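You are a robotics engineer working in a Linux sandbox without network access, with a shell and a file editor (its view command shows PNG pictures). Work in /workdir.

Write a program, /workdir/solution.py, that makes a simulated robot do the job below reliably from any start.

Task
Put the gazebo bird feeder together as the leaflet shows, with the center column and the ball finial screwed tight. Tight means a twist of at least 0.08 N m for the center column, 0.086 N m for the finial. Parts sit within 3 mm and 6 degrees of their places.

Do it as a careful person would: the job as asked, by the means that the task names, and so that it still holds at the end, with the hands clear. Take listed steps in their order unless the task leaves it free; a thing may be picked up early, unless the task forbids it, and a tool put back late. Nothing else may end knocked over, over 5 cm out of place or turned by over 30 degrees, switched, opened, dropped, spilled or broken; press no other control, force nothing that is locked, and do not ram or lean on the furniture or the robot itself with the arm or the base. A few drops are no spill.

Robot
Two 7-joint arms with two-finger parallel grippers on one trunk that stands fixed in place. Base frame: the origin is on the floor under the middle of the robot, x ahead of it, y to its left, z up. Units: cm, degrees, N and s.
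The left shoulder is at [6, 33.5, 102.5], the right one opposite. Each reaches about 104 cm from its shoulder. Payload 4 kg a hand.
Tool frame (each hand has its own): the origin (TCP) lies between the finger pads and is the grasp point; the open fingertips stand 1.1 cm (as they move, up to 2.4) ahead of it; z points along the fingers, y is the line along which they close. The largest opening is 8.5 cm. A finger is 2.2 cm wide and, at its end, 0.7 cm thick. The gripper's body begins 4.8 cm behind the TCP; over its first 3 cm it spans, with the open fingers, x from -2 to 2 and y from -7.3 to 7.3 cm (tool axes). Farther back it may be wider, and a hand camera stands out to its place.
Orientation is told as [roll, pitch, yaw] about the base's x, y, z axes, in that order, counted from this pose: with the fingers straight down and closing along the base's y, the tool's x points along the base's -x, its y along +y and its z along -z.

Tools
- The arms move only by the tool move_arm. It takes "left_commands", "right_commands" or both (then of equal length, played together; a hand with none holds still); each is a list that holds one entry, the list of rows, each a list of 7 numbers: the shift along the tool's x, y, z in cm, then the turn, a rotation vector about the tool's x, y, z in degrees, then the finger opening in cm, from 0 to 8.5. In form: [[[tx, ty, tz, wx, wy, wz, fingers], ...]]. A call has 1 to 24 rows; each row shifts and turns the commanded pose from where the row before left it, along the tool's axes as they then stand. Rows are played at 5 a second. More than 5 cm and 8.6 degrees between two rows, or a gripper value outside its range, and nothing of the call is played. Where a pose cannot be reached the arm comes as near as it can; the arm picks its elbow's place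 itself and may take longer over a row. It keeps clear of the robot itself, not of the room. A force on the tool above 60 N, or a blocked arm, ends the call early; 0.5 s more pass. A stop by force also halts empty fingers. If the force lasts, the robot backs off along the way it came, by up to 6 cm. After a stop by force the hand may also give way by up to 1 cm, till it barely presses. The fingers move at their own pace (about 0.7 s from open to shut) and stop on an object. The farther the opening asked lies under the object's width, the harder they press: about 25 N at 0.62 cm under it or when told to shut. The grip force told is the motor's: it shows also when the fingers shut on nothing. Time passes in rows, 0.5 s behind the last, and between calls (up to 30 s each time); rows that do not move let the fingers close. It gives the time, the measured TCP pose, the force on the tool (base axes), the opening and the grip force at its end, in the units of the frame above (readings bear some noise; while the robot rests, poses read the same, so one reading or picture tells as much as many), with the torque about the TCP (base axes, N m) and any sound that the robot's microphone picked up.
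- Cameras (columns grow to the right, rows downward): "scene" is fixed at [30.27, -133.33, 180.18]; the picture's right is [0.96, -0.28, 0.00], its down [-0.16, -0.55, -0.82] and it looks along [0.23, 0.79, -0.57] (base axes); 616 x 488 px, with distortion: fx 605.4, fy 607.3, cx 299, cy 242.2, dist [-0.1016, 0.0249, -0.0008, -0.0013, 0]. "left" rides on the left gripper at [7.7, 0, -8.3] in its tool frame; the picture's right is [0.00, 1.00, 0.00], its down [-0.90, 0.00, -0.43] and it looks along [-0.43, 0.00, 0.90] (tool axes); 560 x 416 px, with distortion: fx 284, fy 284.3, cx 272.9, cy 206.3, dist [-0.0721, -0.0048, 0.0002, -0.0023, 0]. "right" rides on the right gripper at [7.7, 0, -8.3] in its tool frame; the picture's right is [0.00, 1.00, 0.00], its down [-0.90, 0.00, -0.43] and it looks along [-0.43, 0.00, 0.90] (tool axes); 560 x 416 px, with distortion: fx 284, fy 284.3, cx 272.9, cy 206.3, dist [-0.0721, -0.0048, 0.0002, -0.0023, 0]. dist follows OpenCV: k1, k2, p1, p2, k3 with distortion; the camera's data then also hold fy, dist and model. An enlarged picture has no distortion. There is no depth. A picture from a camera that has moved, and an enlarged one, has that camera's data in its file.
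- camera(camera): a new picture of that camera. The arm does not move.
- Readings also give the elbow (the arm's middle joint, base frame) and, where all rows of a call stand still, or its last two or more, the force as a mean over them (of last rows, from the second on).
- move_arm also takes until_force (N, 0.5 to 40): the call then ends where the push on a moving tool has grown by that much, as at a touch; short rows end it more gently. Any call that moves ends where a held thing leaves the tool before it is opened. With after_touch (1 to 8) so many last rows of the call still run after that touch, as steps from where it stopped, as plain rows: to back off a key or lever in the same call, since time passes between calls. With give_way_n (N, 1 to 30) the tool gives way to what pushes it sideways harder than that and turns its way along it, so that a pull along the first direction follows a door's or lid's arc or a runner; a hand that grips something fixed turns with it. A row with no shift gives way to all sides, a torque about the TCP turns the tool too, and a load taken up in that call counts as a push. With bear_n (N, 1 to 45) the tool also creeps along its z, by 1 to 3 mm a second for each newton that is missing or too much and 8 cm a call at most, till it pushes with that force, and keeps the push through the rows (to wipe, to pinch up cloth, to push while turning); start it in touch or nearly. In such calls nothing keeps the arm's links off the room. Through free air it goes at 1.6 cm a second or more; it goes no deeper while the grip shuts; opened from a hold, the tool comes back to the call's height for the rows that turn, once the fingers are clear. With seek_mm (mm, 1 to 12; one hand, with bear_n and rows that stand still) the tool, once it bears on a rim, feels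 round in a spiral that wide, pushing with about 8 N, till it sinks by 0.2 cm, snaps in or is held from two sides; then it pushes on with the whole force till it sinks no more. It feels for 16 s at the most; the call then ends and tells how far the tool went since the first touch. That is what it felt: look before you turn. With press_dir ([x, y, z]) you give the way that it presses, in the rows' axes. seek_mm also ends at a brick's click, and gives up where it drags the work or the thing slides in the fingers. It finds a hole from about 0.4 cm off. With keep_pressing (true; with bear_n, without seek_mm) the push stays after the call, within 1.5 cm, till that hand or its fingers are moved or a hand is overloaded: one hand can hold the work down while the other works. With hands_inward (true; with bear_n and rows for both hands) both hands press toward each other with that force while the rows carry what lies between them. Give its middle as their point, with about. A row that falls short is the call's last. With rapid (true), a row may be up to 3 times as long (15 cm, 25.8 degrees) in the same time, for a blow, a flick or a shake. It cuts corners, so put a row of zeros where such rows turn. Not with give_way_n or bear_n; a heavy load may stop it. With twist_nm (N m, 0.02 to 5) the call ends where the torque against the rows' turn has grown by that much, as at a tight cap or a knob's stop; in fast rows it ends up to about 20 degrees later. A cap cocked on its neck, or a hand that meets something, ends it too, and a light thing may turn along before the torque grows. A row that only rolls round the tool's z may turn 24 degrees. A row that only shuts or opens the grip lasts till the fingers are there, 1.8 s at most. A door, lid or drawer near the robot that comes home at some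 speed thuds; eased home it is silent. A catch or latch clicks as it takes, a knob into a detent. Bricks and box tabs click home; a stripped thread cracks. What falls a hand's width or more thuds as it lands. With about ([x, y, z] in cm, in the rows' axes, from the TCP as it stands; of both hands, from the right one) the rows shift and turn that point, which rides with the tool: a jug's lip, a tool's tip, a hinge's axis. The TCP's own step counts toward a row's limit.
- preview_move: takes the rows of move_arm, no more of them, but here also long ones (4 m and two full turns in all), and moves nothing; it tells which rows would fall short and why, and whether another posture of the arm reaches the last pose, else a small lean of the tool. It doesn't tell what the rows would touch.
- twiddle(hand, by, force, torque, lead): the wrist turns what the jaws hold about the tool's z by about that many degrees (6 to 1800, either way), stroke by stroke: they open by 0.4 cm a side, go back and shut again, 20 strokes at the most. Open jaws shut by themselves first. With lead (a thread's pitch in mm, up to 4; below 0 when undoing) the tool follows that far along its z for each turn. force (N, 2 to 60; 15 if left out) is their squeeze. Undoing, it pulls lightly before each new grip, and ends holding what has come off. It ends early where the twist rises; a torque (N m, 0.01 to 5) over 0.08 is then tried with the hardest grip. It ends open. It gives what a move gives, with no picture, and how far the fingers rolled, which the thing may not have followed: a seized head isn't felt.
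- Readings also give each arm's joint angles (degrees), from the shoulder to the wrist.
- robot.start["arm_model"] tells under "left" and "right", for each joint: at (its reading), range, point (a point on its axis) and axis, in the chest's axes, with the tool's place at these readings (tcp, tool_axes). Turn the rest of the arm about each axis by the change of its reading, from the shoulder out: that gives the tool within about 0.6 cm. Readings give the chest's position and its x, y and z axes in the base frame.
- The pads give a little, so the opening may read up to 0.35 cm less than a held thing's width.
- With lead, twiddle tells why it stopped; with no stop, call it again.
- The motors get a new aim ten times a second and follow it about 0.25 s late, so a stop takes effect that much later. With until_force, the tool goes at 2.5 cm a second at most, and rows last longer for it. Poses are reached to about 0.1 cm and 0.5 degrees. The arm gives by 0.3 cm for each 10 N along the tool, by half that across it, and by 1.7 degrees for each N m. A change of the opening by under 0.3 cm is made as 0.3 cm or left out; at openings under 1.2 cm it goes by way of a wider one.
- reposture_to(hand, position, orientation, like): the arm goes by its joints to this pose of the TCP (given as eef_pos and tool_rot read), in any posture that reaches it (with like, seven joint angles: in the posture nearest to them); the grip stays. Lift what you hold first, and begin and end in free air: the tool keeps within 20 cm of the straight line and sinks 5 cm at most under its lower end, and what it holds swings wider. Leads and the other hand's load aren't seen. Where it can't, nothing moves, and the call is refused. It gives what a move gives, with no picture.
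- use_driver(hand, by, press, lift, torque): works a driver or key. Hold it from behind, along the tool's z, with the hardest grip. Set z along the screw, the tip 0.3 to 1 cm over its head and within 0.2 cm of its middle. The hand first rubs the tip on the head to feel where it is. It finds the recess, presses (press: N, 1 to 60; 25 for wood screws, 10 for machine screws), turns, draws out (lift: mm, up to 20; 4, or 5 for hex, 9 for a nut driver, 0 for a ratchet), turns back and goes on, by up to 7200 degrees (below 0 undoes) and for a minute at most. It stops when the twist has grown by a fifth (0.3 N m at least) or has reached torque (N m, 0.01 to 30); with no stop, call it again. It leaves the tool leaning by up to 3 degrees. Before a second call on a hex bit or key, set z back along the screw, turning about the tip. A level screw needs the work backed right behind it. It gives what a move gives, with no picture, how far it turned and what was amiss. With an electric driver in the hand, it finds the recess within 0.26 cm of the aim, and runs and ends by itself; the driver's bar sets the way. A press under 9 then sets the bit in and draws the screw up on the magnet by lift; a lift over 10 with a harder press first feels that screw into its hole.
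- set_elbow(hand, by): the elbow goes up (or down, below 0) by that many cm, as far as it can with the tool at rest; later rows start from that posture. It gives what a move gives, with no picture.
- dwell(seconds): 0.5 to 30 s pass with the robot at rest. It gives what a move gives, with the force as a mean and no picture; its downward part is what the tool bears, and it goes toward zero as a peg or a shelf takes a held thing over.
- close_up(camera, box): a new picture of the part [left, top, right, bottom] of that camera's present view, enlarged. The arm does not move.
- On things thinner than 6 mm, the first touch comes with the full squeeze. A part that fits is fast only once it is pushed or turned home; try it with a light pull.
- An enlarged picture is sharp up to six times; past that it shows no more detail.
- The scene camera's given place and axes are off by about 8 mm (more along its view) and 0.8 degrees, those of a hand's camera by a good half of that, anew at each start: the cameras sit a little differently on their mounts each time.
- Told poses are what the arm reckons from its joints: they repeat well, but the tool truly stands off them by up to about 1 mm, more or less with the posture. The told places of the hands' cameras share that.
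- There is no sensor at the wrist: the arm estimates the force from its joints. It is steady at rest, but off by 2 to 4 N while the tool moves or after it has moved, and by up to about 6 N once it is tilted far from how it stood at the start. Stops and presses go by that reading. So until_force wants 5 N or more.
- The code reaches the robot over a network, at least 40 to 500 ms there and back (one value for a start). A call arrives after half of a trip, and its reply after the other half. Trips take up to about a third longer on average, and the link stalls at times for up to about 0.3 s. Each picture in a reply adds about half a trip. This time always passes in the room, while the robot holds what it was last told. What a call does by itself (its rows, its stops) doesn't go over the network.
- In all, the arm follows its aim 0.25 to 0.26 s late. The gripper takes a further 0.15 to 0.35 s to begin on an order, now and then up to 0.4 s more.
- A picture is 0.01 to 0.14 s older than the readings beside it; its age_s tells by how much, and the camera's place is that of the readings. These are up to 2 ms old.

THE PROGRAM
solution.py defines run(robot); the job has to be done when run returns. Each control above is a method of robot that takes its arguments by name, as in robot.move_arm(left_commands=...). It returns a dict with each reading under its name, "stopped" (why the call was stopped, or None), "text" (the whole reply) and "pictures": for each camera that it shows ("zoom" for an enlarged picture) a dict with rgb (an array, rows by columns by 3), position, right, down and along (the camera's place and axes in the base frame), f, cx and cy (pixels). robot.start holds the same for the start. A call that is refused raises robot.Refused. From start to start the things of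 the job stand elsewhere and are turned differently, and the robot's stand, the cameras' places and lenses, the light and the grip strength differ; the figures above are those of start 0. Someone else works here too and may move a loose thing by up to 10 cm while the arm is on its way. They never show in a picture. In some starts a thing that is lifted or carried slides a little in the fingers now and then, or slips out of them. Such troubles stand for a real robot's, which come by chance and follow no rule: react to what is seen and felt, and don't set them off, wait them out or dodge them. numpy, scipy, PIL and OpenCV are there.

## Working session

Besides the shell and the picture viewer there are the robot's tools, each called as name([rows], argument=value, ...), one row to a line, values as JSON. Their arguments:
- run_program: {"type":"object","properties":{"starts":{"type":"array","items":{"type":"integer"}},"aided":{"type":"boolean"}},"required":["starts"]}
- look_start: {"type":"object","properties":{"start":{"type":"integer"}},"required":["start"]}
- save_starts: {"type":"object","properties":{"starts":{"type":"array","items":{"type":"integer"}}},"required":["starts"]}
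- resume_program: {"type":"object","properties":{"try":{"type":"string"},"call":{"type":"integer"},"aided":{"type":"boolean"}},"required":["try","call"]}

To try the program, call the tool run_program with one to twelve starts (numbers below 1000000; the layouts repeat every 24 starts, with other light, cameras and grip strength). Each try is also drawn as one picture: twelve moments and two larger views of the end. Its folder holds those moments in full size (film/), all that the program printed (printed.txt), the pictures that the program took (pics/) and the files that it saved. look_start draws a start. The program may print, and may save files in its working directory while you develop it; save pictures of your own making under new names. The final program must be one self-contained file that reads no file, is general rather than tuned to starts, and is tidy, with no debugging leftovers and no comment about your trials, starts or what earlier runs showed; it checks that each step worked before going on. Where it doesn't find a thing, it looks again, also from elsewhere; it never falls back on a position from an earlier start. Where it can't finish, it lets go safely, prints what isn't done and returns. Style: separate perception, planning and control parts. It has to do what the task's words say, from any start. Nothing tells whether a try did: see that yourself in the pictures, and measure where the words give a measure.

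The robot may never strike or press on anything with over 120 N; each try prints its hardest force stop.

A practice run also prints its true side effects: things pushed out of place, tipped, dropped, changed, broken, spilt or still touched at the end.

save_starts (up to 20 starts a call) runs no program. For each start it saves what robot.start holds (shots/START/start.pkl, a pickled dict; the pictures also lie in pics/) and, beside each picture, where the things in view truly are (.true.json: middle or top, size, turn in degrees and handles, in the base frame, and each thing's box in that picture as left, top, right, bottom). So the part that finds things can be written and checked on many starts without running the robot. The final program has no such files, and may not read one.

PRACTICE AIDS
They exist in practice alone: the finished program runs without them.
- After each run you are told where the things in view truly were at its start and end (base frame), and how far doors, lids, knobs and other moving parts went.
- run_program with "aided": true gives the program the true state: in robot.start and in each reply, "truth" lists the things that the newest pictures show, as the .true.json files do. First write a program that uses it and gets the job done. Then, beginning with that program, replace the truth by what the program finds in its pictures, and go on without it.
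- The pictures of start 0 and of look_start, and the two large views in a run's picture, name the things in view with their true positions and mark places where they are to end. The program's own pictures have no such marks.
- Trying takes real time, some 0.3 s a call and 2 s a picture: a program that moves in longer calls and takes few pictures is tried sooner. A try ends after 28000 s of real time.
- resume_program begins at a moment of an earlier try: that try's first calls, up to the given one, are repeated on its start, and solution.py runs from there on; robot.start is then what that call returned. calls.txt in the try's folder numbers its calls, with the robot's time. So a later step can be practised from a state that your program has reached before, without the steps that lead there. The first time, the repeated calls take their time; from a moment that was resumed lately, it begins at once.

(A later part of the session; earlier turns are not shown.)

```bash
cd /workdir; cat src/50_job.py
```

```text
# ======================================================================================================
# The job
# ======================================================================================================

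LOOKOUTS = [[((64, 16, 102), 85, 5), ((58, 16, 112), 0, 27), ((60, 10, 102), -135, 5)],
            [((52, 34, 103), -100, 5), ((72, 34, 104), 20, 30), ((68, 4, 104), -30, 30)]]
NUDGES = [np.zeros(3)] * 2 + [*(0.08 * heading(np.array([0, 180, 90, 270]))), *(0.16 * heading(SIX_WAYS + 30))]
SEEN, GLIMPSED = 0.45, 0.3
ATTEMPTS = 7
TROUBLES = (Mishap, ValueError, LookupError)


class Job:
    """Knows where everything is, and puts the feeder together step by step.

    A thing is loose, rides in a rack or on the base, or is missing. Strays are parts that have left their first
    place, so that they may have come to lie any way.
    """

    def __init__(self, robot):
        self.arms = Rig(robot).arms
        self.missing = [Thing(kind, Frame())
                        for kind in (BASE, RING, ROOF, RAILING_RACK, POST_RACK, TUBE, FINIAL, LEAFLET)]
        self.base = self.missing[0]
        self.loose, self.strays = [], set()
        self.steps, self.fitted = list(STEPS), {}
        self.part = self.origin = None
        self.setbacks = 0

    @property
    def things(self):
        return families(self.loose)

    @property
    def step(self):
        return self.steps[0]

    @property
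    def seat(self):
        return self.base.frame * self.step.seat

    def spare(self, kind):
        return [thing for thing in self.things if thing.kind is kind and thing not in self.base.riders]

    def carrier(self, part):
        return next(thing for thing in self.loose + self.missing if part in thing.family)

    def single_out(self, part):
        """Count the part as a thing of its own, no longer as a rider."""
        self.strays.add(part)
        if self.carrier(part) is not part:
            self.carrier(part).riders.remove(part)
            self.loose.append(part)

    # Looking

    def look_around(self, lookouts):
        views, lowest = [], self.seat.out(self.step.kind.shape.corners)[:, 2].max() + 5
        for side, arm in self.arms.items():
            if not arm.load:
                home = tool_frame(parked(side).p, 0)
                for (x, y, z), azimuth, tilt in lookouts:
                    if azimuth < 0 < arm.tool.yaw * SIDES[side] - 90:
                        arm.glide(home, 4.5)
                    arm.glide(tool_frame((x, y * SIDES[side], max(z, lowest)), azimuth * SIDES[side], tilt), 4.5)
                    views.append(arm.look())
                arm.glide(home, 4.5)
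                arm.park(self.things)
        return views

    def look_closely(self, thing):
        """Views of a thing and of what lies around it, from all sides."""
        views, things = [], self.things + [thing]
        for side, arm in self.arms.items():
            if not arm.load:
                for lookout in plan_tour(side, thing, [view.camera.p for view in views], things, arm.other.limbs):
                    arm.travel(lookout, things)
                    views.append(arm.look(np.vstack([thing.skin + shift for shift in polygon(7, 0)])))
                arm.park(things)
        return [view for view in views if view]

    def survey(self):
        """Calibrate the cameras and find the kit."""
        for arm in self.arms.values():
            arm.reposture()
        views = self.look_around(LOOKOUTS[0])
        calibrate(views)
        self.take_stock(views)

    def take_stock(self, views):
        """See which things are still in their places, and look for the others, also from elsewhere."""
        resting = [thing for thing in self.loose if all(thing is not arm.load for arm in self.arms.values())]
        for thing in resting:
            share, count = confirm(thing, views, self.things)
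            if self.may_have_fallen(thing) or share < SEEN and (count > 30 or thing is self.part):
                self.loose.remove(thing)
                self.missing.append(thing)
        if not self.find_missing(views) and not self.find_missing(views + self.look_around(LOOKOUTS[1])):
            self.strays.update(thing for thing in resting if thing in self.missing and not thing.kind.contents)
            raise Mishap(f"the {self.missing[0].kind.name} is nowhere to be seen")
        rider = self.lost_rider(views)
        if rider:
            if rider in self.fitted:
                self.steps.insert(0, self.fitted.pop(rider))
            self.single_out(rider)
            self.take_stock(views)

    def lost_rider(self, views):
        """The part in work if it has left its rack, or one of those fitted last that has left its seat, or None."""
        if self.part and self.part not in self.loose and support([self.part], views, self.things)[0] < GLIMPSED:
            return self.part
        for part in [part for part in self.base.riders if part.kind is self.base.riders[-1].kind]:
            share, count = support([part], views, self.things)
            if share < 0.2 and count > 100:
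                return part
        return None

    def may_have_fallen(self, thing):
        return thing in self.strays and thing is not self.base and (thing is self.part or thing in self.missing)

    def find_missing(self, views):
        for thing in sorted(self.missing, key=lambda thing: (self.may_have_fallen(thing), -len(thing.skin))):
            last_seen = thing.frame
            share = find(thing, views, self.things)
            if self.may_have_fallen(thing):
                share = self.trace(thing, last_seen, views)
            if share >= SEEN:
                self.missing.remove(thing)
                self.loose.append(thing)
            else:
                thing.move_to(last_seen)
        return not self.missing

    def trace(self, part, start, views):
        """Find out how a part has landed: roughly from the views, and then from close by. Gives its support."""
        hints, overviews = [part.frame, start], views[::len(LOOKOUTS[0])]
        if part is self.part:
            hints += [self.origin, self.seat, self.seat.shifted(UP * self.step.thread)]
        if find_fallen(part, start, hints, views, self.things) < SEEN:
            part.move_to(start.shifted(UP * -headroom(part.kind.shape, start)))
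        return find_fallen(part, start, hints, self.look_closely(part) + overviews, self.things)

    def observe(self, arm):
        """Views of the base and the part in work: from the working hand, and from the other where it sees them."""
        watcher = arm.other
        lookout = plan_lookout(watcher.side, watcher.tool, self.part, self.things + [arm.hand], arm.limbs)
        if lookout is not None:
            watcher.glide(lookout)
        points = skins([self.part] + self.base.family)
        return [view for view in (arm.look(points), watcher.look(points)) if view]

    def track_base(self, views, *guesses):
        track([(Guess.resting(self.base, 0.15, 1), Guess.resting(self.base, 0.8, 12)), *guesses], views, self.things)
        if support(self.base.family, views, self.things)[0] < SEEN:
            raise Mishap("the base is not where it was")

    def measure(self, arm):
        """See how the held part stands to the base."""
        views = self.observe(arm)
        self.track_base(views, arm.load_guesses)
        if find_held(arm.load, arm.tool, views, self.things) < GLIMPSED:
            raise Mishap(f"the {arm.load.kind.name} sits oddly in the fingers")

    def inspect(self, arm):
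        """See that the part stands over its seat, and give how high."""
        part, views = self.part, self.observe(arm)
        height = part.frame.p[2] - self.seat.p[2]
        self.track_base(views)
        part.move_to(self.seat.shifted(UP * height))
        upright = Guess(part, part.frame, (0.06, 0.06, 0.3, 0.4, 0.4, 1))
        if self.step.thread:
            search(upright, views, self.things)
        else:
            track([(upright, Guess(part, part.frame, (0.2, 0.2, 0.6, 3, 3, 3)))], views, self.things)
        if support([part], views, self.things)[0] < GLIMPSED or not self.seated(part):
            raise Mishap(f"the {part.kind.name} does not sit in its place")
        return part.frame.p[2] - self.seat.p[2]

    def seated(self, part):
        """Whether the part sits in the present step's seat, or on its thread if it has one."""
        offset = self.seat.inverse() * part.frame
        return max(length(offset.p[:2]), abs(offset.p[2])) < 0.27 + self.step.thread and arccos(offset.z[2]) < 5

    # Handling

    def approach(self, transfer):
        """Go to a part, look where exactly it is, and bring the fingers to it."""
        arm, part = self.arms[transfer.side], transfer.part
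        carrier, hold = self.carrier(part), part.frame.inverse() * transfer.pick
        self.part, self.origin, self.setbacks = part, part.frame, 0
        arm.other.park(self.things)
        arm.opening = transfer.grasp.opening
        arm.travel(transfer.pick * STAND_OFF, self.things)
        arm.raise_elbow()
        views = [arm.look(np.vstack([part.skin, near(skins(carrier.family), part.middle, 9)]))]
        track([(Guess.resting(carrier, 0.15, 1), Guess.resting(carrier, 0.8, 6))], views, self.things)
        if support(carrier.family, views, self.things)[0] < SEEN:
            raise Mishap(f"the {part.kind.name} is not where it was")
        arm.close_in(part.frame * hold, transfer.grasp)
        return arm

    def take(self, transfer):
        part, hold = transfer.part, transfer.part.frame.inverse() * transfer.pick
        arm = self.approach(transfer)
        if not arm.grip():
            raise Mishap(f"the fingers did not close on the {part.kind.name}")
        self.single_out(part)
        miss = arm.tool.inverse() * part.frame * hold
        part.move_to(arm.tool * Frame(miss.p * (1, 0, 1), turn(turn_of(miss.R) * Y_AXIS)) * hold.inverse())
        arm.load = part
        return arm

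    def placing(self, arm, goal, rise):
        place = plan_place(arm.side, arm.tool, arm.load, arm.grasp, goal, rise, self.things)
        if place is None:
            raise Mishap(f"the {arm.load.kind.name} sits too badly in the fingers")
        return place

    def carry(self, arm, place, rise):
        arm.travel(place.shifted(UP * rise), self.things)
        arm.raise_elbow()

    def fetch(self, transfer, rise):
        arm = self.take(transfer)
        arm.glide(arm.tool.shifted(UP * LIFT), 0.7)
        self.carry(arm, transfer.place, rise)
        return arm

    def set_down(self, arm, goal):
        """Lower the held part onto the table, and leave it there."""
        part, known = arm.load, True
        if part is not self.base:
            views = self.observe(arm)
            track([arm.load_guesses], views, self.things)
            known = find_held(part, arm.tool, views, self.things) > GLIMPSED
            self.carry(arm, self.placing(arm, goal, LIFT), LIFT)
        place = self.placing(arm, goal, 0).shifted(UP * -0.1)
        if not (arm.feel(place, 7, 0.3) or arm.feel(place, 7, 0.3)) and arm.tool.p[2] > place.p[2] + 1 and known:
            raise Mishap(f"the {part.kind.name} does not come down onto the table")
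        arm.leave()
        part.move_to(goal)
        if not known:
            raise Mishap(f"the {part.kind.name} may have come down any way")

    def put_down(self, arm):
        goal = plan_put_down(arm.side, arm.tool, arm.load, arm.grasp, self.things)
        if goal is None:
            raise Mishap(f"there is no room to put the {arm.load.kind.name} down")
        self.carry(arm, self.placing(arm, goal, LIFT), LIFT)
        self.set_down(arm, goal)

    def insert(self, arm):
        """Lower the held part onto its seat, looking again and trying a hair aside where it catches."""
        part, step = arm.load, self.step
        poise = step.engage + 0.7
        self.measure(arm)
        place = self.placing(arm, self.seat, step.entry)
        arm.travel(place.shifted(UP * step.entry), self.things)
        for height in (step.entry - 0.6, poise):
            station = place.shifted(UP * height)
            if not (arm.feel(station, 8) or arm.feel(station, 6)):
                raise Mishap(f"the {part.kind.name} met something on its way down")
        for nudge in NUDGES:
            self.measure(arm)
            place = self.placing(arm, self.seat, step.entry).shifted(nudge)
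            foot = (place * arm.tool.inverse() * part.frame).p
            arm.glide(place.shifted(UP * (poise - 0.15)), 0.4)
            arm.glide(arm.tool.shifted(foot + UP * (step.engage + 0.2) - part.frame.p), 0.2)
            arm.feel(arm.tool.shifted(foot - UP * 0.25 - part.frame.p), 6, 0.15)
            if self.seated(part):
                return arm.leave()
            arm.glide(arm.tool.shifted(UP * max(poise + foot[2] - part.frame.p[2], 0.7)), 0.4)
        raise Mishap(f"the {part.kind.name} does not go into its seat")

    def screw(self):
        """Turn the part down in rounds, until it has had its due turns and has given three signs of being tight.

        A sign is a round on the seat that takes it no deeper, or that takes the twist asked for more than the first.
        """
        step, plan = self.step, plan_strokes(self.part, self.things)
        if plan is None:
            raise Mishap(f"no hand can turn the {step.kind.name}")
        side, grasp, hold, sweep = plan
        arm = self.arms[side]
        arm.other.park(self.things)
        arm.opening = grasp.opening
        self.carry(arm, Frame(self.part.frame.p) * spin(-sweep) * hold * STAND_OFF, 0)
        height, turns, due, signs, torques = self.inspect(arm), 0, 0, 0, []
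        while turns < step.turns + 8:
            axis, far = Frame(self.seat.p + UP * height), height > 0.25
            if far or not turns:
                due = turns + step.turns * height / step.thread + 1
            strokes = round((720 if far else 360) / sweep)
            arm.close_in(axis * spin(-sweep) * hold, grasp)
            torques.append(arm.wind(axis, hold, sweep, strokes))
            arm.leave()
            turns += strokes * sweep / 360
            before, height = height, self.inspect(arm)
            if height < 0.2:
                signs += int(before - height < 0.04) + int(torques[-1] - torques[0] > step.twist)
            if signs >= 3 and turns >= due:
                return
        raise Mishap(f"the {step.kind.name} does not screw down")

    # The order of work

    def make_room(self):
        """Shift the base to where the arms reach it well, with the finial out of its way."""
        shift = plan_site(self.base, self.steps, [t for t in self.things if t.kind is not FINIAL])
        cleared = self.clear_site(shift.goal if shift else self.base.frame)
        if not cleared:
            shift = plan_site(self.base, self.steps, self.things)
        if shift:
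            arm = self.take(shift)
            arm.glide(arm.tool.shifted(UP * 0.6), 0.3)
            arm.glide((shift.goal * self.base.frame.inverse() * arm.tool).shifted(UP * 0.6), 1.0)
            self.set_down(arm, shift.goal)
            if not cleared:
                self.clear_site(shift.goal)

    def clear_site(self, site):
        """Set the finial aside if the base would meet it on its way to the site or hem it in. Tells if it is clear."""
        last, (finial,) = STEPS[-1], self.spare(FINIAL)
        swept = [Thing(BASE, frame) for frame in between(self.base.frame, site, 3)]
        later = swept + [t for t in self.things if t is not finial and t not in self.base.family] \
            + [Thing(step.kind, site * step.seat) for step in STEPS[:-1]]
        direct = clearance(FINIAL.shape, finial.frame[None], skins(swept))[0] > 2.5 \
            and plan_step([last], site, later, [finial])
        if direct and direct.cost < 4:
            return True
        return self.set_aside(finial, site * last.seat, last.entry, later) or bool(direct)

    def set_aside(self, part, goal, rise, later, limit=np.inf):
        transfer = plan_aside(part, goal, rise, self.things, later, limit)
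        if transfer:
            self.set_down(self.fetch(transfer, LIFT), transfer.goal)
        return bool(transfer)

    def rake(self, part):
        """Draw a fallen part into the open, and see where it has come to rest. Tells whether that could be tried."""
        transfer = plan_rake(part, self.things)
        if transfer:
            arm = self.approach(transfer)
            start = arm.tool
            self.single_out(part)
            arm.feel(start.shifted(transfer.place.p - transfer.pick.p), 12, 0.3)
            part.move(Frame(arm.tool.p - start.p))
            self.recover()
        return bool(transfer)

    def lay_anew(self, part, direct=None):
        """Bring a part to where it is easier to fetch than by the direct transfer. Tells whether it could be tried."""
        if toppled(part) and not at_hand(part, self.things):
            return self.rake(part)
        others = [thing for thing in self.things if thing is not part]
        return self.set_aside(part, self.seat, self.step.entry, others, direct.cost - 1 if direct else np.inf)

    def plan_fetch(self):
        """How to fetch the next part, a stray first. Where that is hard, it is laid anew or the base is shifted."""
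        parts = self.spare(self.step.kind)
        for part in [part for part in parts if part in self.strays]:
            for tries_left in (2, 1, 0):
                transfer = plan_step(self.steps[:1], self.base.frame, self.things, [part])
                easy = transfer and transfer.cost < 5
                if easy or not (tries_left and toppled(part) and self.lay_anew(part, transfer)):
                    break
            if transfer:
                return transfer
        for limit, remedy in ((7, self.make_room), (np.inf, lambda: self.lay_anew(parts[0])), (np.inf, None)):
            transfer = plan_step(self.steps, self.base.frame, self.things, parts)
            if transfer and transfer.cost < limit:
                return transfer
            if remedy:
                remedy()
        raise Mishap(f"no hand can bring the {self.step.kind.name} to its seat")

    def fit_part(self):
        """Bring the next part to its seat, screw it down if it has a thread, and see that it sits there."""
        step, sitting = self.step, [part for part in self.spare(self.step.kind) if self.seated(part)]
        arm = next((arm for arm in self.arms.values() if arm.load), self.arms["left"])
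        if arm.load:
            self.carry(arm, self.placing(arm, self.seat, step.entry), step.entry)
        elif sitting:
            self.part = sitting[0]
        else:
            arm = self.fetch(self.plan_fetch(), step.entry)
        if arm.load:
            self.insert(arm)
        if step.turns:
            self.screw()
        else:
            self.inspect(arm)
        self.part.move_to(self.seat)
        self.loose.remove(self.part)
        self.base.riders.append(self.part)
        self.fitted[self.part] = self.steps.pop(0)
        self.part = None

    def withdraw(self):
        """Bring both hands up and out of the way. A part that is only being carried stays in its hand."""
        for arm in sorted(self.arms.values(), key=lambda arm: arm.tool.p[2]):
            if arm.grasp and arm.load in (None, self.base):
                arm.leave()
            arm.rise()
            arm.park(self.things)

    def recover(self):
        """After a mishap: withdraw, see where everything is now, and put down a part that gives trouble again."""
        self.withdraw()
        self.take_stock(self.look_around(LOOKOUTS[0]))
        self.setbacks += 1
        for arm in self.arms.values():
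            if arm.load and (self.setbacks > 1 or arm.load.kind is not self.step.kind):
                self.put_down(arm)

    def persist(self, action):
        for attempt in range(1, ATTEMPTS + 1):
            try:
                if attempt > 1:
                    self.recover()
                return action()
            except TROUBLES as trouble:
                if attempt == ATTEMPTS:
                    raise
                print(f"Looking again, as {trouble}.")

    def assemble(self):
        while self.steps:
            self.persist(self.fit_part)

    def stand_clear(self):
        """End with empty hands, away from the work."""
        for _ in range(3):
            with contextlib.suppress(*TROUBLES):
                self.withdraw()
                for arm in self.arms.values():
                    if arm.load:
                        self.put_down(arm)
                        self.withdraw()
                return

    def run(self):
        try:
            self.persist(self.survey)
            self.persist(self.make_room)
            self.assemble()
            print("The bird feeder is put together.")
        except TROUBLES as trouble:
            print(f"Stopped, as {trouble}. Not done: {', '.join(step.kind.name for step in self.steps)}.")
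        self.stand_clear()


def run(robot):
    Job(robot).run()
```

run_program(starts=[216,218,219,220,221,222,223,224], aided=false)

```text
start 216: the program ran to its end; ended at 1823 s after 888 calls; force stops 0; side effects: none; picture: runs/057_start216/film.png
truly, at the start (base frame, cm): feeder base middle [74.7, -1.3, 75.3], turned 176.0 degrees; gazebo post middle [54.4, 23.5, 80.0], turned -98.0 degrees; gazebo post middle [53.8, 19.1, 80.0], turned -98.0 degrees; gazebo post middle [53.2, 14.7, 80.0], turned -98.0 degrees; shingle roof middle [73.4, 36.1, 78.7], turned -88.0 degrees; gazebo post middle [58.6, 22.9, 80.0], turned -98.0 degrees; gazebo post middle [58.0, 18.5, 80.0], turned -98.0 degrees; gazebo post middle [57.4, 14.2, 80.0], turned -98.0 degrees; eave ring middle [76.8, -27.2, 74.7], turned 37.0 degrees; seed tube middle [74.1, 13.5, 78.8], turned 118.0 degrees; gazebo railing middle [55.1, -10.7, 77.3], turned -86.0 degrees; gazebo railing middle [55.5, -16.9, 77.3], turned -86.0 degrees; gazebo railing middle [55.9, -23.1, 77.3], turned -86.0 degrees; gazebo railing middle [59.5, -10.4, 77.3], turned -86.0 degrees; gazebo railing middle [59.9, -16.6, 77.3], turned -86.0 degrees; gazebo railing middle [60.3, -22.8, 77.3], turned -86.0 degrees
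truly, at the end (base frame, cm): feeder base middle [70.1, -0.9, 75.3], turned -163.0 degrees; gazebo post middle [63.1, -3.0, 80.6], turned 107.0 degrees; gazebo post middle [64.8, 4.0, 80.6], turned 47.0 degrees; gazebo post middle [76.9, 1.1, 80.6], turned 92.0 degrees; shingle roof middle [70.0, -0.9, 90.1], turned 137.0 degrees; gazebo post middle [68.4, -8.0, 80.6], turned 107.0 degrees; gazebo post middle [75.3, -5.9, 80.6], turned 32.0 degrees; gazebo post middle [71.7, 6.0, 80.6], turned 91.0 degrees; eave ring middle [70.0, -1.0, 85.5], turned -44.0 degrees; seed tube middle [70.0, -1.0, 80.0], turned -71.0 degrees; gazebo railing middle [71.9, -6.9, 77.9], turned -163.0 degrees; gazebo railing middle [74.3, 3.7, 77.9], turned 137.0 degrees; gazebo railing middle [76.2, -2.3, 77.9], turned 77.0 degrees; gazebo railing middle [65.8, -5.5, 77.9], turned 137.0 degrees; gazebo railing middle [68.2, 5.0, 77.9], turned -163.0 degrees; gazebo railing middle [64.0, 0.4, 77.9], turned 77.0 degrees
The bird feeder is put together.

start 218: the program ran to its end; ended at 1737 s after 907 calls; force stops 0; side effects: none; picture: runs/057_start218/film.png
truly, at the start (base frame, cm): feeder base middle [70.8, 5.5, 75.3], turned -90.0 degrees; gazebo post middle [58.3, 31.5, 80.0], turned -109.0 degrees; gazebo post middle [56.9, 27.3, 80.0], turned -109.0 degrees; gazebo post middle [55.5, 23.2, 80.0], turned -109.0 degrees; shingle roof middle [79.7, 29.6, 78.7], turned 1.0 degrees; gazebo post middle [62.3, 30.1, 80.0], turned -109.0 degrees; gazebo post middle [60.9, 26.0, 80.0], turned -109.0 degrees; gazebo post middle [59.5, 21.8, 80.0], turned -109.0 degrees; eave ring middle [77.0, -32.6, 74.7], turned 169.0 degrees; seed tube middle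 [73.2, -12.5, 78.8], turned -176.0 degrees; gazebo railing middle [56.0, -18.6, 77.3], turned -82.0 degrees; gazebo railing middle [56.8, -24.7, 77.3], turned -82.0 degrees; gazebo railing middle [57.7, -30.9, 77.3], turned -82.0 degrees; gazebo railing middle [60.4, -18.0, 77.3], turned -82.0 degrees; gazebo railing middle [61.2, -24.1, 77.3], turned -82.0 degrees; gazebo railing middle [62.1, -30.2, 77.3], turned -82.0 degrees
truly, at the end (base frame, cm): feeder base middle [65.4, -0.7, 75.3], turned -136.0 degrees; gazebo post middle [72.3, -2.8, 80.6], turned -46.0 degrees; gazebo post middle [67.1, -7.7, 80.6], turned -1.0 degrees; gazebo post middle [70.6, 4.2, 80.6], turned -16.0 degrees; shingle roof middle [65.4, -0.7, 90.1], turned 104.0 degrees; gazebo post middle [58.4, 1.3, 80.6], turned 13.0 degrees; gazebo post middle [60.1, -5.7, 80.6], turned -2.0 degrees; gazebo post middle [63.7, 6.3, 80.6], turned -1.0 degrees; eave ring middle [65.3, -0.7, 85.5], turned -137.0 degrees; seed tube middle [65.4, -0.7, 80.0], turned -57.0 degrees; gazebo railing middle [59.3, -2.3, 77.9], turned 104.0 degrees; gazebo railing middle [63.7, -6.8, 77.9], turned 164.0 degrees; gazebo railing middle [69.7, -5.3, 77.9], turned 44.0 degrees; gazebo railing middle [71.5, 0.8, 77.9], turned 104.0 degrees; gazebo railing middle [61.0, 3.7, 77.9], turned 44.0 degrees; gazebo railing middle [67.1, 5.3, 77.9], turned -16.0 degrees
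The bird feeder is put together.

start 219: the program ran to its end; ended at 2278 s after 1019 calls; force stops 0; side effects: feeder post2 is still touched; picture: runs/057_start219/film.png
truly, at the start (base frame, cm): feeder base middle [68.1, 0.2, 75.3], turned -94.0 degrees; gazebo post middle [56.6, 29.1, 80.0], turned -96.0 degrees; gazebo post middle [56.1, 24.8, 80.0], turned -96.0 degrees; gazebo post middle [55.7, 20.4, 80.0], turned -96.0 degrees; shingle roof middle [76.4, 24.5, 78.7], turned 2.0 degrees; gazebo post middle [60.8, 28.7, 80.0], turned -96.0 degrees; gazebo post middle [60.3, 24.3, 80.0], turned -96.0 degrees; gazebo post middle [59.9, 20.0, 80.0], turned -96.0 degrees; eave ring middle [77.8, -33.6, 74.7], turned 161.0 degrees; seed tube middle [84.0, -17.6, 78.8], turned -40.0 degrees; gazebo railing middle [54.1, -18.6, 77.3], turned -98.0 degrees; gazebo railing middle [53.2, -24.7, 77.3], turned -98.0 degrees; gazebo railing middle [52.2, -30.8, 77.3], turned -98.0 degrees; gazebo railing middle [58.4, -19.2, 77.3], turned -98.0 degrees; gazebo railing middle [57.5, -25.3, 77.3], turned -98.0 degrees; gazebo railing middle [56.6, -31.5, 77.3], turned -98.0 degrees
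truly, at the end (base frame, cm): feeder base middle [61.6, -0.2, 75.3], turned 148.0 degrees; gazebo post middle [61.9, 7.0, 80.6], turned -91.0 degrees; gazebo post middle [70.4, 42.7, 79.2], turned -96.0 degrees; gazebo post middle [55.5, 3.6, 80.6], turned -121.0 degrees; shingle roof middle [76.4, 24.5, 78.7], turned 2.0 degrees; gazebo post middle [60.8, 28.7, 80.0], turned -96.0 degrees; gazebo post middle [68.0, 3.2, 80.6], turned -77.0 degrees; gazebo post middle [59.9, 20.0, 80.0], turned -96.0 degrees; eave ring middle [77.8, -33.6, 74.7], turned 161.0 degrees; seed tube middle [61.6, -0.1, 80.0], turned -43.0 degrees; gazebo railing middle [64.6, -5.7, 77.9], turned 28.0 degrees; gazebo railing middle [58.4, -5.4, 77.9], turned -32.0 degrees; gazebo railing middle [67.8, -0.4, 77.9], turned -92.0 degrees; gazebo railing middle [58.7, 5.3, 77.9], turned 28.0 degrees; gazebo railing middle [55.4, 0.0, 77.9], turned -93.0 degrees; gazebo railing middle [64.9, 5.2, 77.9], turned 148.0 degrees
Looking again, as the railing sits too badly in the fingers.
Looking again, as the railing sits too badly in the fingers.
Looking again, as the railing does not sit in its place.
Looking again, as the railing does not sit in its place.
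Looking again, as the post sits too badly in the fingers.
Looking again, as the post sits too badly in the fingers.
Looking again, as the post does not come down onto the table.
Looking again, as the post does not come down onto the table.
Looking again, as the post does not come down onto the table.
Looking again, as the post does not come down onto the table.
Stopped, as the post does not come down onto the table. Not done: post, post, post, eave ring, roof, finial.

start 220: the program ran to its end; ended at 2258 s after 994 calls; force stops 0; side effects: none; picture: runs/057_start220/film.png
truly, at the start (base frame, cm): feeder base middle [73.2, 0.0, 75.3], turned -82.0 degrees; gazebo post middle [55.8, 26.7, 80.0], turned -103.0 degrees; gazebo post middle [54.9, 22.4, 80.0], turned -103.0 degrees; gazebo post middle [53.9, 18.1, 80.0], turned -103.0 degrees; shingle roof middle [76.6, 27.8, 78.7], turned 91.0 degrees; gazebo post middle [59.9, 25.7, 80.0], turned -103.0 degrees; gazebo post middle [59.0, 21.5, 80.0], turned -103.0 degrees; gazebo post middle [58.0, 17.2, 80.0], turned -103.0 degrees; eave ring middle [78.5, -26.7, 74.7], turned 174.0 degrees; seed tube middle [54.8, 7.8, 78.8], turned -76.0 degrees; gazebo railing middle [54.3, -13.3, 77.3], turned -87.0 degrees; gazebo railing middle [54.6, -19.5, 77.3], turned -87.0 degrees; gazebo railing middle [54.9, -25.7, 77.3], turned -87.0 degrees; gazebo railing middle [58.7, -13.1, 77.3], turned -87.0 degrees; gazebo railing middle [59.0, -19.3, 77.3], turned -87.0 degrees; gazebo railing middle [59.3, -25.5, 77.3], turned -87.0 degrees
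truly, at the end (base frame, cm): feeder base middle [67.4, 0.3, 75.3], turned -66.0 degrees; gazebo post middle [63.1, -5.6, 80.6], turned 84.0 degrees; gazebo post middle [64.5, 6.9, 80.6], turned 60.0 degrees; gazebo post middle [60.2, 1.1, 80.6], turned 70.0 degrees; shingle roof middle [67.4, 0.4, 90.1], turned -126.0 degrees; gazebo post middle [71.6, 6.1, 80.6], turned 129.0 degrees; gazebo post middle [70.3, -6.3, 80.6], turned 114.0 degrees; gazebo post middle [74.5, -0.4, 80.6], turned 69.0 degrees; eave ring middle [67.4, 0.2, 85.5], turned 54.0 degrees; seed tube middle [67.4, 0.3, 80.0], turned 118.0 degrees; gazebo railing middle [72.5, -3.3, 77.9], turned -125.0 degrees; gazebo railing middle [67.9, 6.5, 77.9], turned 174.0 degrees; gazebo railing middle [62.3, 3.9, 77.9], turned 54.0 degrees; gazebo railing middle [73.1, 2.9, 77.9], turned 115.0 degrees; gazebo railing middle [66.7, -5.9, 77.9], turned -5.0 degrees; gazebo railing middle [61.7, -2.3, 77.9], turned 114.0 degrees
Looking again, as the right hand's fingers met something.
The bird feeder is put together.

start 221: the program ran to its end; ended at 2043 s after 954 calls; force stops 0; side effects: none; picture: runs/057_start221/film.png
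truly, at the start (base frame, cm): feeder base middle [71.6, 5.1, 75.3], turned -1.0 degrees; gazebo post middle [53.6, 31.3, 80.0], turned -79.0 degrees; gazebo post middle [54.4, 27.0, 80.0], turned -79.0 degrees; gazebo post middle [55.2, 22.7, 80.0], turned -79.0 degrees; shingle roof middle [84.6, 35.6, 78.7], turned -50.0 degrees; gazebo post middle [57.7, 32.1, 80.0], turned -79.0 degrees; gazebo post middle [58.5, 27.8, 80.0], turned -79.0 degrees; gazebo post middle [59.4, 23.5, 80.0], turned -79.0 degrees; eave ring middle [73.8, -31.3, 74.7], turned 93.0 degrees; seed tube middle [77.6, -15.4, 78.8], turned -160.0 degrees; gazebo railing middle [53.1, -13.8, 77.3], turned -76.0 degrees; gazebo railing middle [54.5, -19.8, 77.3], turned -76.0 degrees; gazebo railing middle [56.0, -25.8, 77.3], turned -76.0 degrees; gazebo railing middle [57.3, -12.8, 77.3], turned -76.0 degrees; gazebo railing middle [58.8, -18.8, 77.3], turned -76.0 degrees; gazebo railing middle [60.3, -24.8, 77.3], turned -76.0 degrees
truly, at the end (base frame, cm): feeder base middle [59.8, 1.6, 75.3], turned 70.0 degrees; gazebo post middle [64.4, -4.0, 80.6], turned 129.0 degrees; gazebo post middle [67.0, 2.7, 80.6], turned 99.0 degrees; gazebo post middle [52.7, 0.3, 80.6], turned 130.0 degrees; shingle roof middle [59.8, 1.6, 90.1], turned 130.0 degrees; gazebo post middle [62.4, 8.4, 80.6], turned 129.0 degrees; gazebo post middle [55.2, 7.1, 80.6], turned 99.0 degrees; gazebo post middle [57.3, -5.2, 80.6], turned 145.0 degrees; eave ring middle [59.9, 1.5, 85.5], turned -50.0 degrees; seed tube middle [59.9, 1.5, 80.0], turned 77.0 degrees; gazebo railing middle [65.7, -0.6, 77.9], turned -110.0 degrees; gazebo railing middle [58.7, 7.7, 77.9], turned -170.0 degrees; gazebo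 railing middle [60.9, -4.6, 77.9], turned 10.0 degrees; gazebo railing middle [55.0, -2.5, 77.9], turned 130.0 degrees; gazebo railing middle [64.6, 5.6, 77.9], turned 130.0 degrees; gazebo railing middle [54.0, 3.7, 77.9], turned -110.0 degrees
The bird feeder is put together.

start 222: the program ran to its end; ended at 1972 s after 866 calls; force stops 0; side effects: none; picture: runs/057_start222/film.png
truly, at the start (base frame, cm): feeder base middle [74.9, 10.7, 75.3], turned 172.0 degrees; gazebo post middle [53.0, 33.9, 80.0], turned -90.0 degrees; gazebo post middle [53.0, 29.5, 80.0], turned -90.0 degrees; gazebo post middle [53.0, 25.1, 80.0], turned -90.0 degrees; shingle roof middle [78.0, 44.6, 78.7], turned -99.0 degrees; gazebo post middle [57.2, 33.9, 80.0], turned -90.0 degrees; gazebo post middle [57.2, 29.5, 80.0], turned -90.0 degrees; gazebo post middle [57.2, 25.1, 80.0], turned -90.0 degrees; eave ring middle [72.5, -24.4, 74.7], turned 175.0 degrees; seed tube middle [69.9, -7.2, 78.8], turned 109.0 degrees; gazebo railing middle [53.8, 0.0, 77.3], turned -89.0 degrees; gazebo railing middle [54.0, -6.2, 77.3], turned -89.0 degrees; gazebo railing middle [54.1, -12.4, 77.3], turned -89.0 degrees; gazebo railing middle [58.2, 0.1, 77.3], turned -89.0 degrees; gazebo railing middle [58.4, -6.1, 77.3], turned -89.0 degrees; gazebo railing middle [58.5, -12.3, 77.3], turned -89.0 degrees
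truly, at the end (base frame, cm): feeder base middle [68.7, 9.7, 75.3], turned -119.0 degrees; gazebo post middle [72.4, 3.5, 80.6], turned 121.0 degrees; gazebo post middle [72.2, 16.0, 80.6], turned 166.0 degrees; gazebo post middle [65.2, 3.4, 80.6], turned 1.0 degrees; shingle roof middle [68.7, 9.7, 90.1], turned 61.0 degrees; gazebo post middle [61.5, 9.6, 80.6], turned 91.0 degrees; gazebo post middle [75.9, 9.9, 80.6], turned 92.0 degrees; gazebo post middle [64.9, 15.9, 80.6], turned 61.0 degrees; eave ring middle [68.7, 9.7, 85.5], turned 1.0 degrees; seed tube middle [68.7, 9.7, 80.0], turned -67.0 degrees; gazebo railing middle [74.0, 13.0, 77.9], turned 121.0 degrees; gazebo railing middle [63.4, 6.4, 77.9], turned 121.0 degrees; gazebo railing middle [63.2, 12.7, 77.9], turned 61.0 degrees; gazebo railing middle [68.5, 16.0, 77.9], turned -179.0 degrees; gazebo railing middle [74.2, 6.8, 77.9], turned 62.0 degrees; gazebo railing middle [68.9, 3.5, 77.9], turned 2.0 degrees
The bird feeder is put together.

start 223: the program ran to its end; ended at 2038 s after 893 calls; force stops 0; side effects: none; picture: runs/057_start223/film.png
truly, at the start (base frame, cm): feeder base middle [72.6, 7.0, 75.3], turned 86.0 degrees; gazebo post middle [59.0, 32.8, 80.0], turned -90.0 degrees; gazebo post middle [59.0, 28.4, 80.0], turned -90.0 degrees; gazebo post middle [58.9, 24.0, 80.0], turned -90.0 degrees; shingle roof middle [88.5, 39.7, 78.7], turned 111.0 degrees; gazebo post middle [63.2, 32.8, 80.0], turned -90.0 degrees; gazebo post middle [63.2, 28.4, 80.0], turned -90.0 degrees; gazebo post middle [63.1, 24.0, 80.0], turned -90.0 degrees; eave ring middle [78.8, -29.2, 74.7], turned -163.0 degrees; seed tube middle [73.9, -13.6, 78.8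], turned 52.0 degrees; gazebo railing middle [57.1, -12.3, 77.3], turned -79.0 degrees; gazebo railing middle [58.3, -18.4, 77.3], turned -79.0 degrees; gazebo railing middle [59.5, -24.5, 77.3], turned -79.0 degrees; gazebo railing middle [61.4, -11.5, 77.3], turned -79.0 degrees; gazebo railing middle [62.6, -17.6, 77.3], turned -79.0 degrees; gazebo railing middle [63.8, -23.7, 77.3], turned -79.0 degrees
truly, at the end (base frame, cm): feeder base middle [66.9, 4.7, 75.3], turned 86.0 degrees; gazebo post middle [61.0, 8.8, 80.6], turned 40.0 degrees; gazebo post middle [66.3, -2.5, 80.6], turned -5.0 degrees; gazebo post middle [67.5, 11.9, 80.6], turned 24.0 degrees; shingle roof middle [66.9, 4.7, 90.1], turned -154.0 degrees; gazebo post middle [72.8, 0.6, 80.6], turned 40.0 degrees; gazebo post middle [73.4, 7.8, 80.6], turned -20.0 degrees; gazebo post middle [60.4, 1.6, 80.6], turned 25.0 degrees; eave ring middle [66.9, 4.7, 85.5], turned -35.0 degrees; seed tube middle [66.9, 4.7, 80.0], turned -149.0 degrees; gazebo railing middle [63.4, -0.5, 77.9], turned 146.0 degrees; gazebo railing middle [73.1, 4.3, 77.9], turned 86.0 degrees; gazebo railing middle [69.6, -0.9, 77.9], turned 26.0 degrees; gazebo railing middle [60.6, 5.2, 77.9], turned 86.0 degrees; gazebo railing middle [70.4, 9.9, 77.9], turned 146.0 degrees; gazebo railing middle [64.1, 10.4, 77.9], turned 26.0 degrees
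The bird feeder is put together.

start 224: the program ran to its end; ended at 2315 s after 1160 calls; force stops 0; side effects: none; picture: runs/057_start224/film.png
truly, at the start (base frame, cm): feeder base middle [68.9, 10.4, 75.3], turned -87.0 degrees; gazebo post middle [54.5, 38.0, 80.0], turned -98.0 degrees; gazebo post middle [53.9, 33.7, 80.0], turned -98.0 degrees; gazebo post middle [53.3, 29.3, 80.0], turned -98.0 degrees; shingle roof middle [74.9, 49.5, 78.7], turned 75.0 degrees; gazebo post middle [58.6, 37.5, 80.0], turned -98.0 degrees; gazebo post middle [58.1, 33.1, 80.0], turned -98.0 degrees; gazebo post middle [57.5, 28.7, 80.0], turned -98.0 degrees; eave ring middle [81.8, -30.2, 74.7], turned -20.0 degrees; seed tube middle [70.6, -9.7, 78.8], turned -70.0 degrees; gazebo railing middle [57.4, -9.6, 77.3], turned -103.0 degrees; gazebo railing middle [56.0, -15.6, 77.3], turned -103.0 degrees; gazebo railing middle [54.6, -21.7, 77.3], turned -103.0 degrees; gazebo railing middle [61.7, -10.5, 77.3], turned -103.0 degrees; gazebo railing middle [60.3, -16.6, 77.3], turned -103.0 degrees; gazebo railing middle [58.9, -22.6, 77.3], turned -103.0 degrees
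truly, at the end (base frame, cm): feeder base middle [63.3, 4.0, 75.3], turned 69.0 degrees; gazebo post middle [70.4, 5.1, 80.6], turned -143.0 degrees; gazebo post middle [56.1, 3.0, 80.6], turned -127.0 degrees; gazebo post middle [65.9, 10.8, 80.6], turned -111.0 degrees; shingle roof middle [63.2, 4.0, 90.1], turned 8.0 degrees; gazebo post middle [60.6, -2.6, 80.6], turned -172.0 degrees; gazebo post middle [58.8, 9.7, 80.6], turned -142.0 degrees; gazebo post middle [67.7, -1.6, 80.6], turned -127.0 degrees; eave ring middle [63.2, 4.0, 85.5], turned -112.0 degrees; seed tube middle [63.3, 4.1, 80.0], turned 168.0 degrees; gazebo railing middle [69.1, 1.8, 77.9], turned -111.0 degrees; gazebo railing middle [58.4, 0.1, 77.9], turned 129.0 degrees; gazebo railing middle [68.1, 8.0, 77.9], turned 129.0 degrees; gazebo railing middle [57.4, 6.3, 77.9], turned -111.0 degrees; gazebo railing middle [62.3, 10.2, 77.9], turned 9.0 degrees; gazebo railing middle [64.2, -2.2, 77.9], turned 9.0 degrees
Looking again, as the railing slipped out of the fingers.
Looking again, as the railing slipped out of the fingers.
Looking again, as the roof is not where it was.
The bird feeder is put together.
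```

View /workdir/runs/057_start219/film.png

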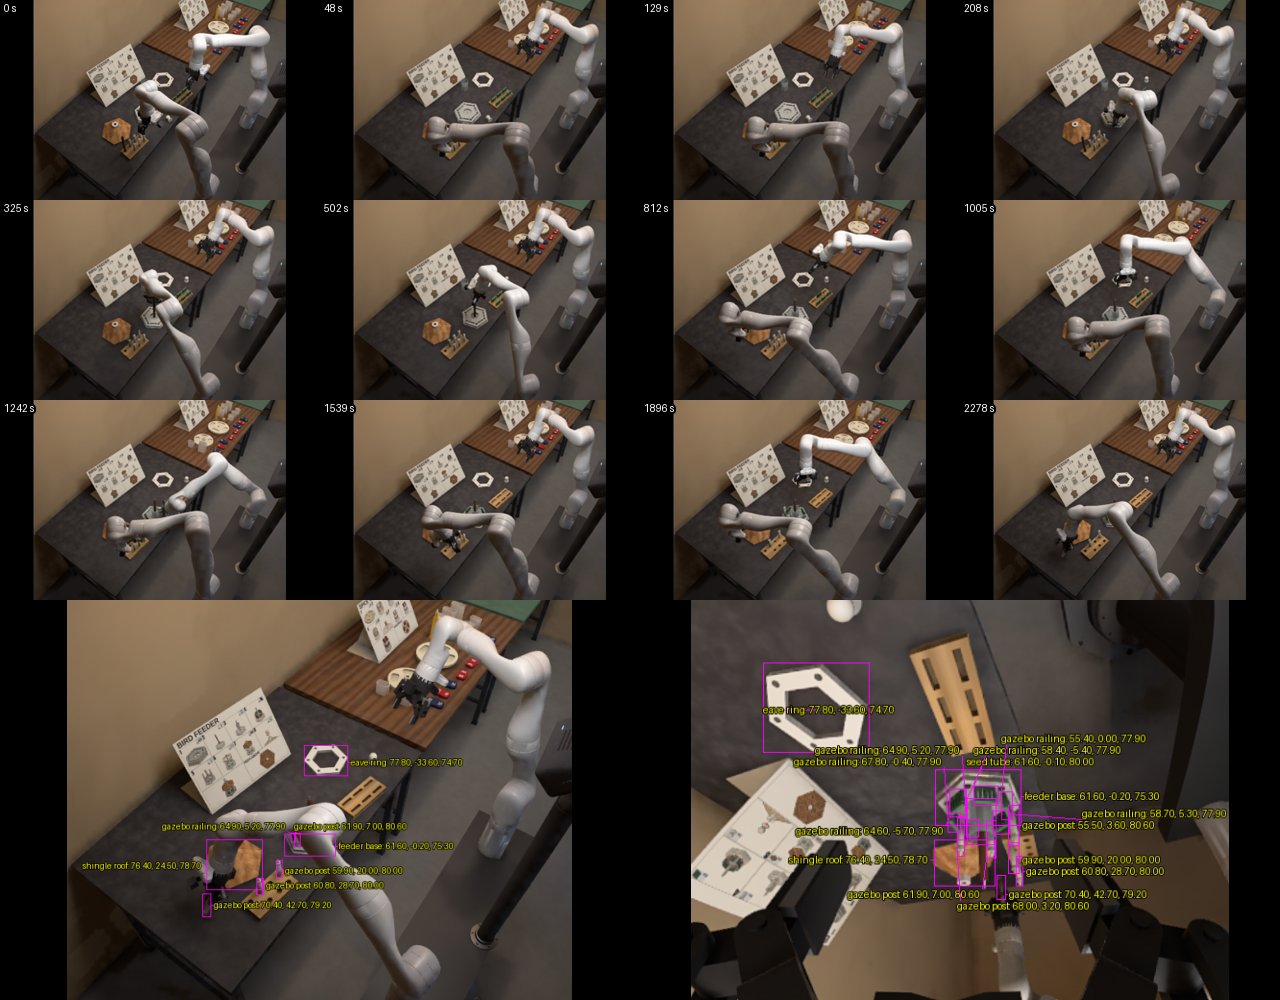

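```bash
cd /workdir; ls runs/057_start219 runs/057_start219/film; ls runs/057_start219/pics | wc -l; wc -l runs/057_start219/calls.txt; sed -n '640,650p' runs/057_start219/calls.txt | cut -c1-300
```

```text
runs/057_start219:
calls.txt
film
film.png
pics
printed.txt
solution.py

runs/057_start219/film:
00_0s.png
01_48s.png
02_129s.png
03_208s.png
04_325s.png
05_502s.png
06_812s.png
07_1005s.png
08_1242s.png
09_1539s.png
10_1896s.png
11_2278s.png
400
1019 runs/057_start219/calls.txt
640 1404.9 s move_arm
641 1407.1 s move_arm
642 1413.0 s move_arm
643 1415.2 s move_arm
644 1417.3 s move_arm
645 1419.4 s move_arm
646 1422.2 s move_arm
647 1422.5 s close_up
648 1422.9 s close_up
649 1425.2 s move_arm
650 1427.6 s move_arm
```

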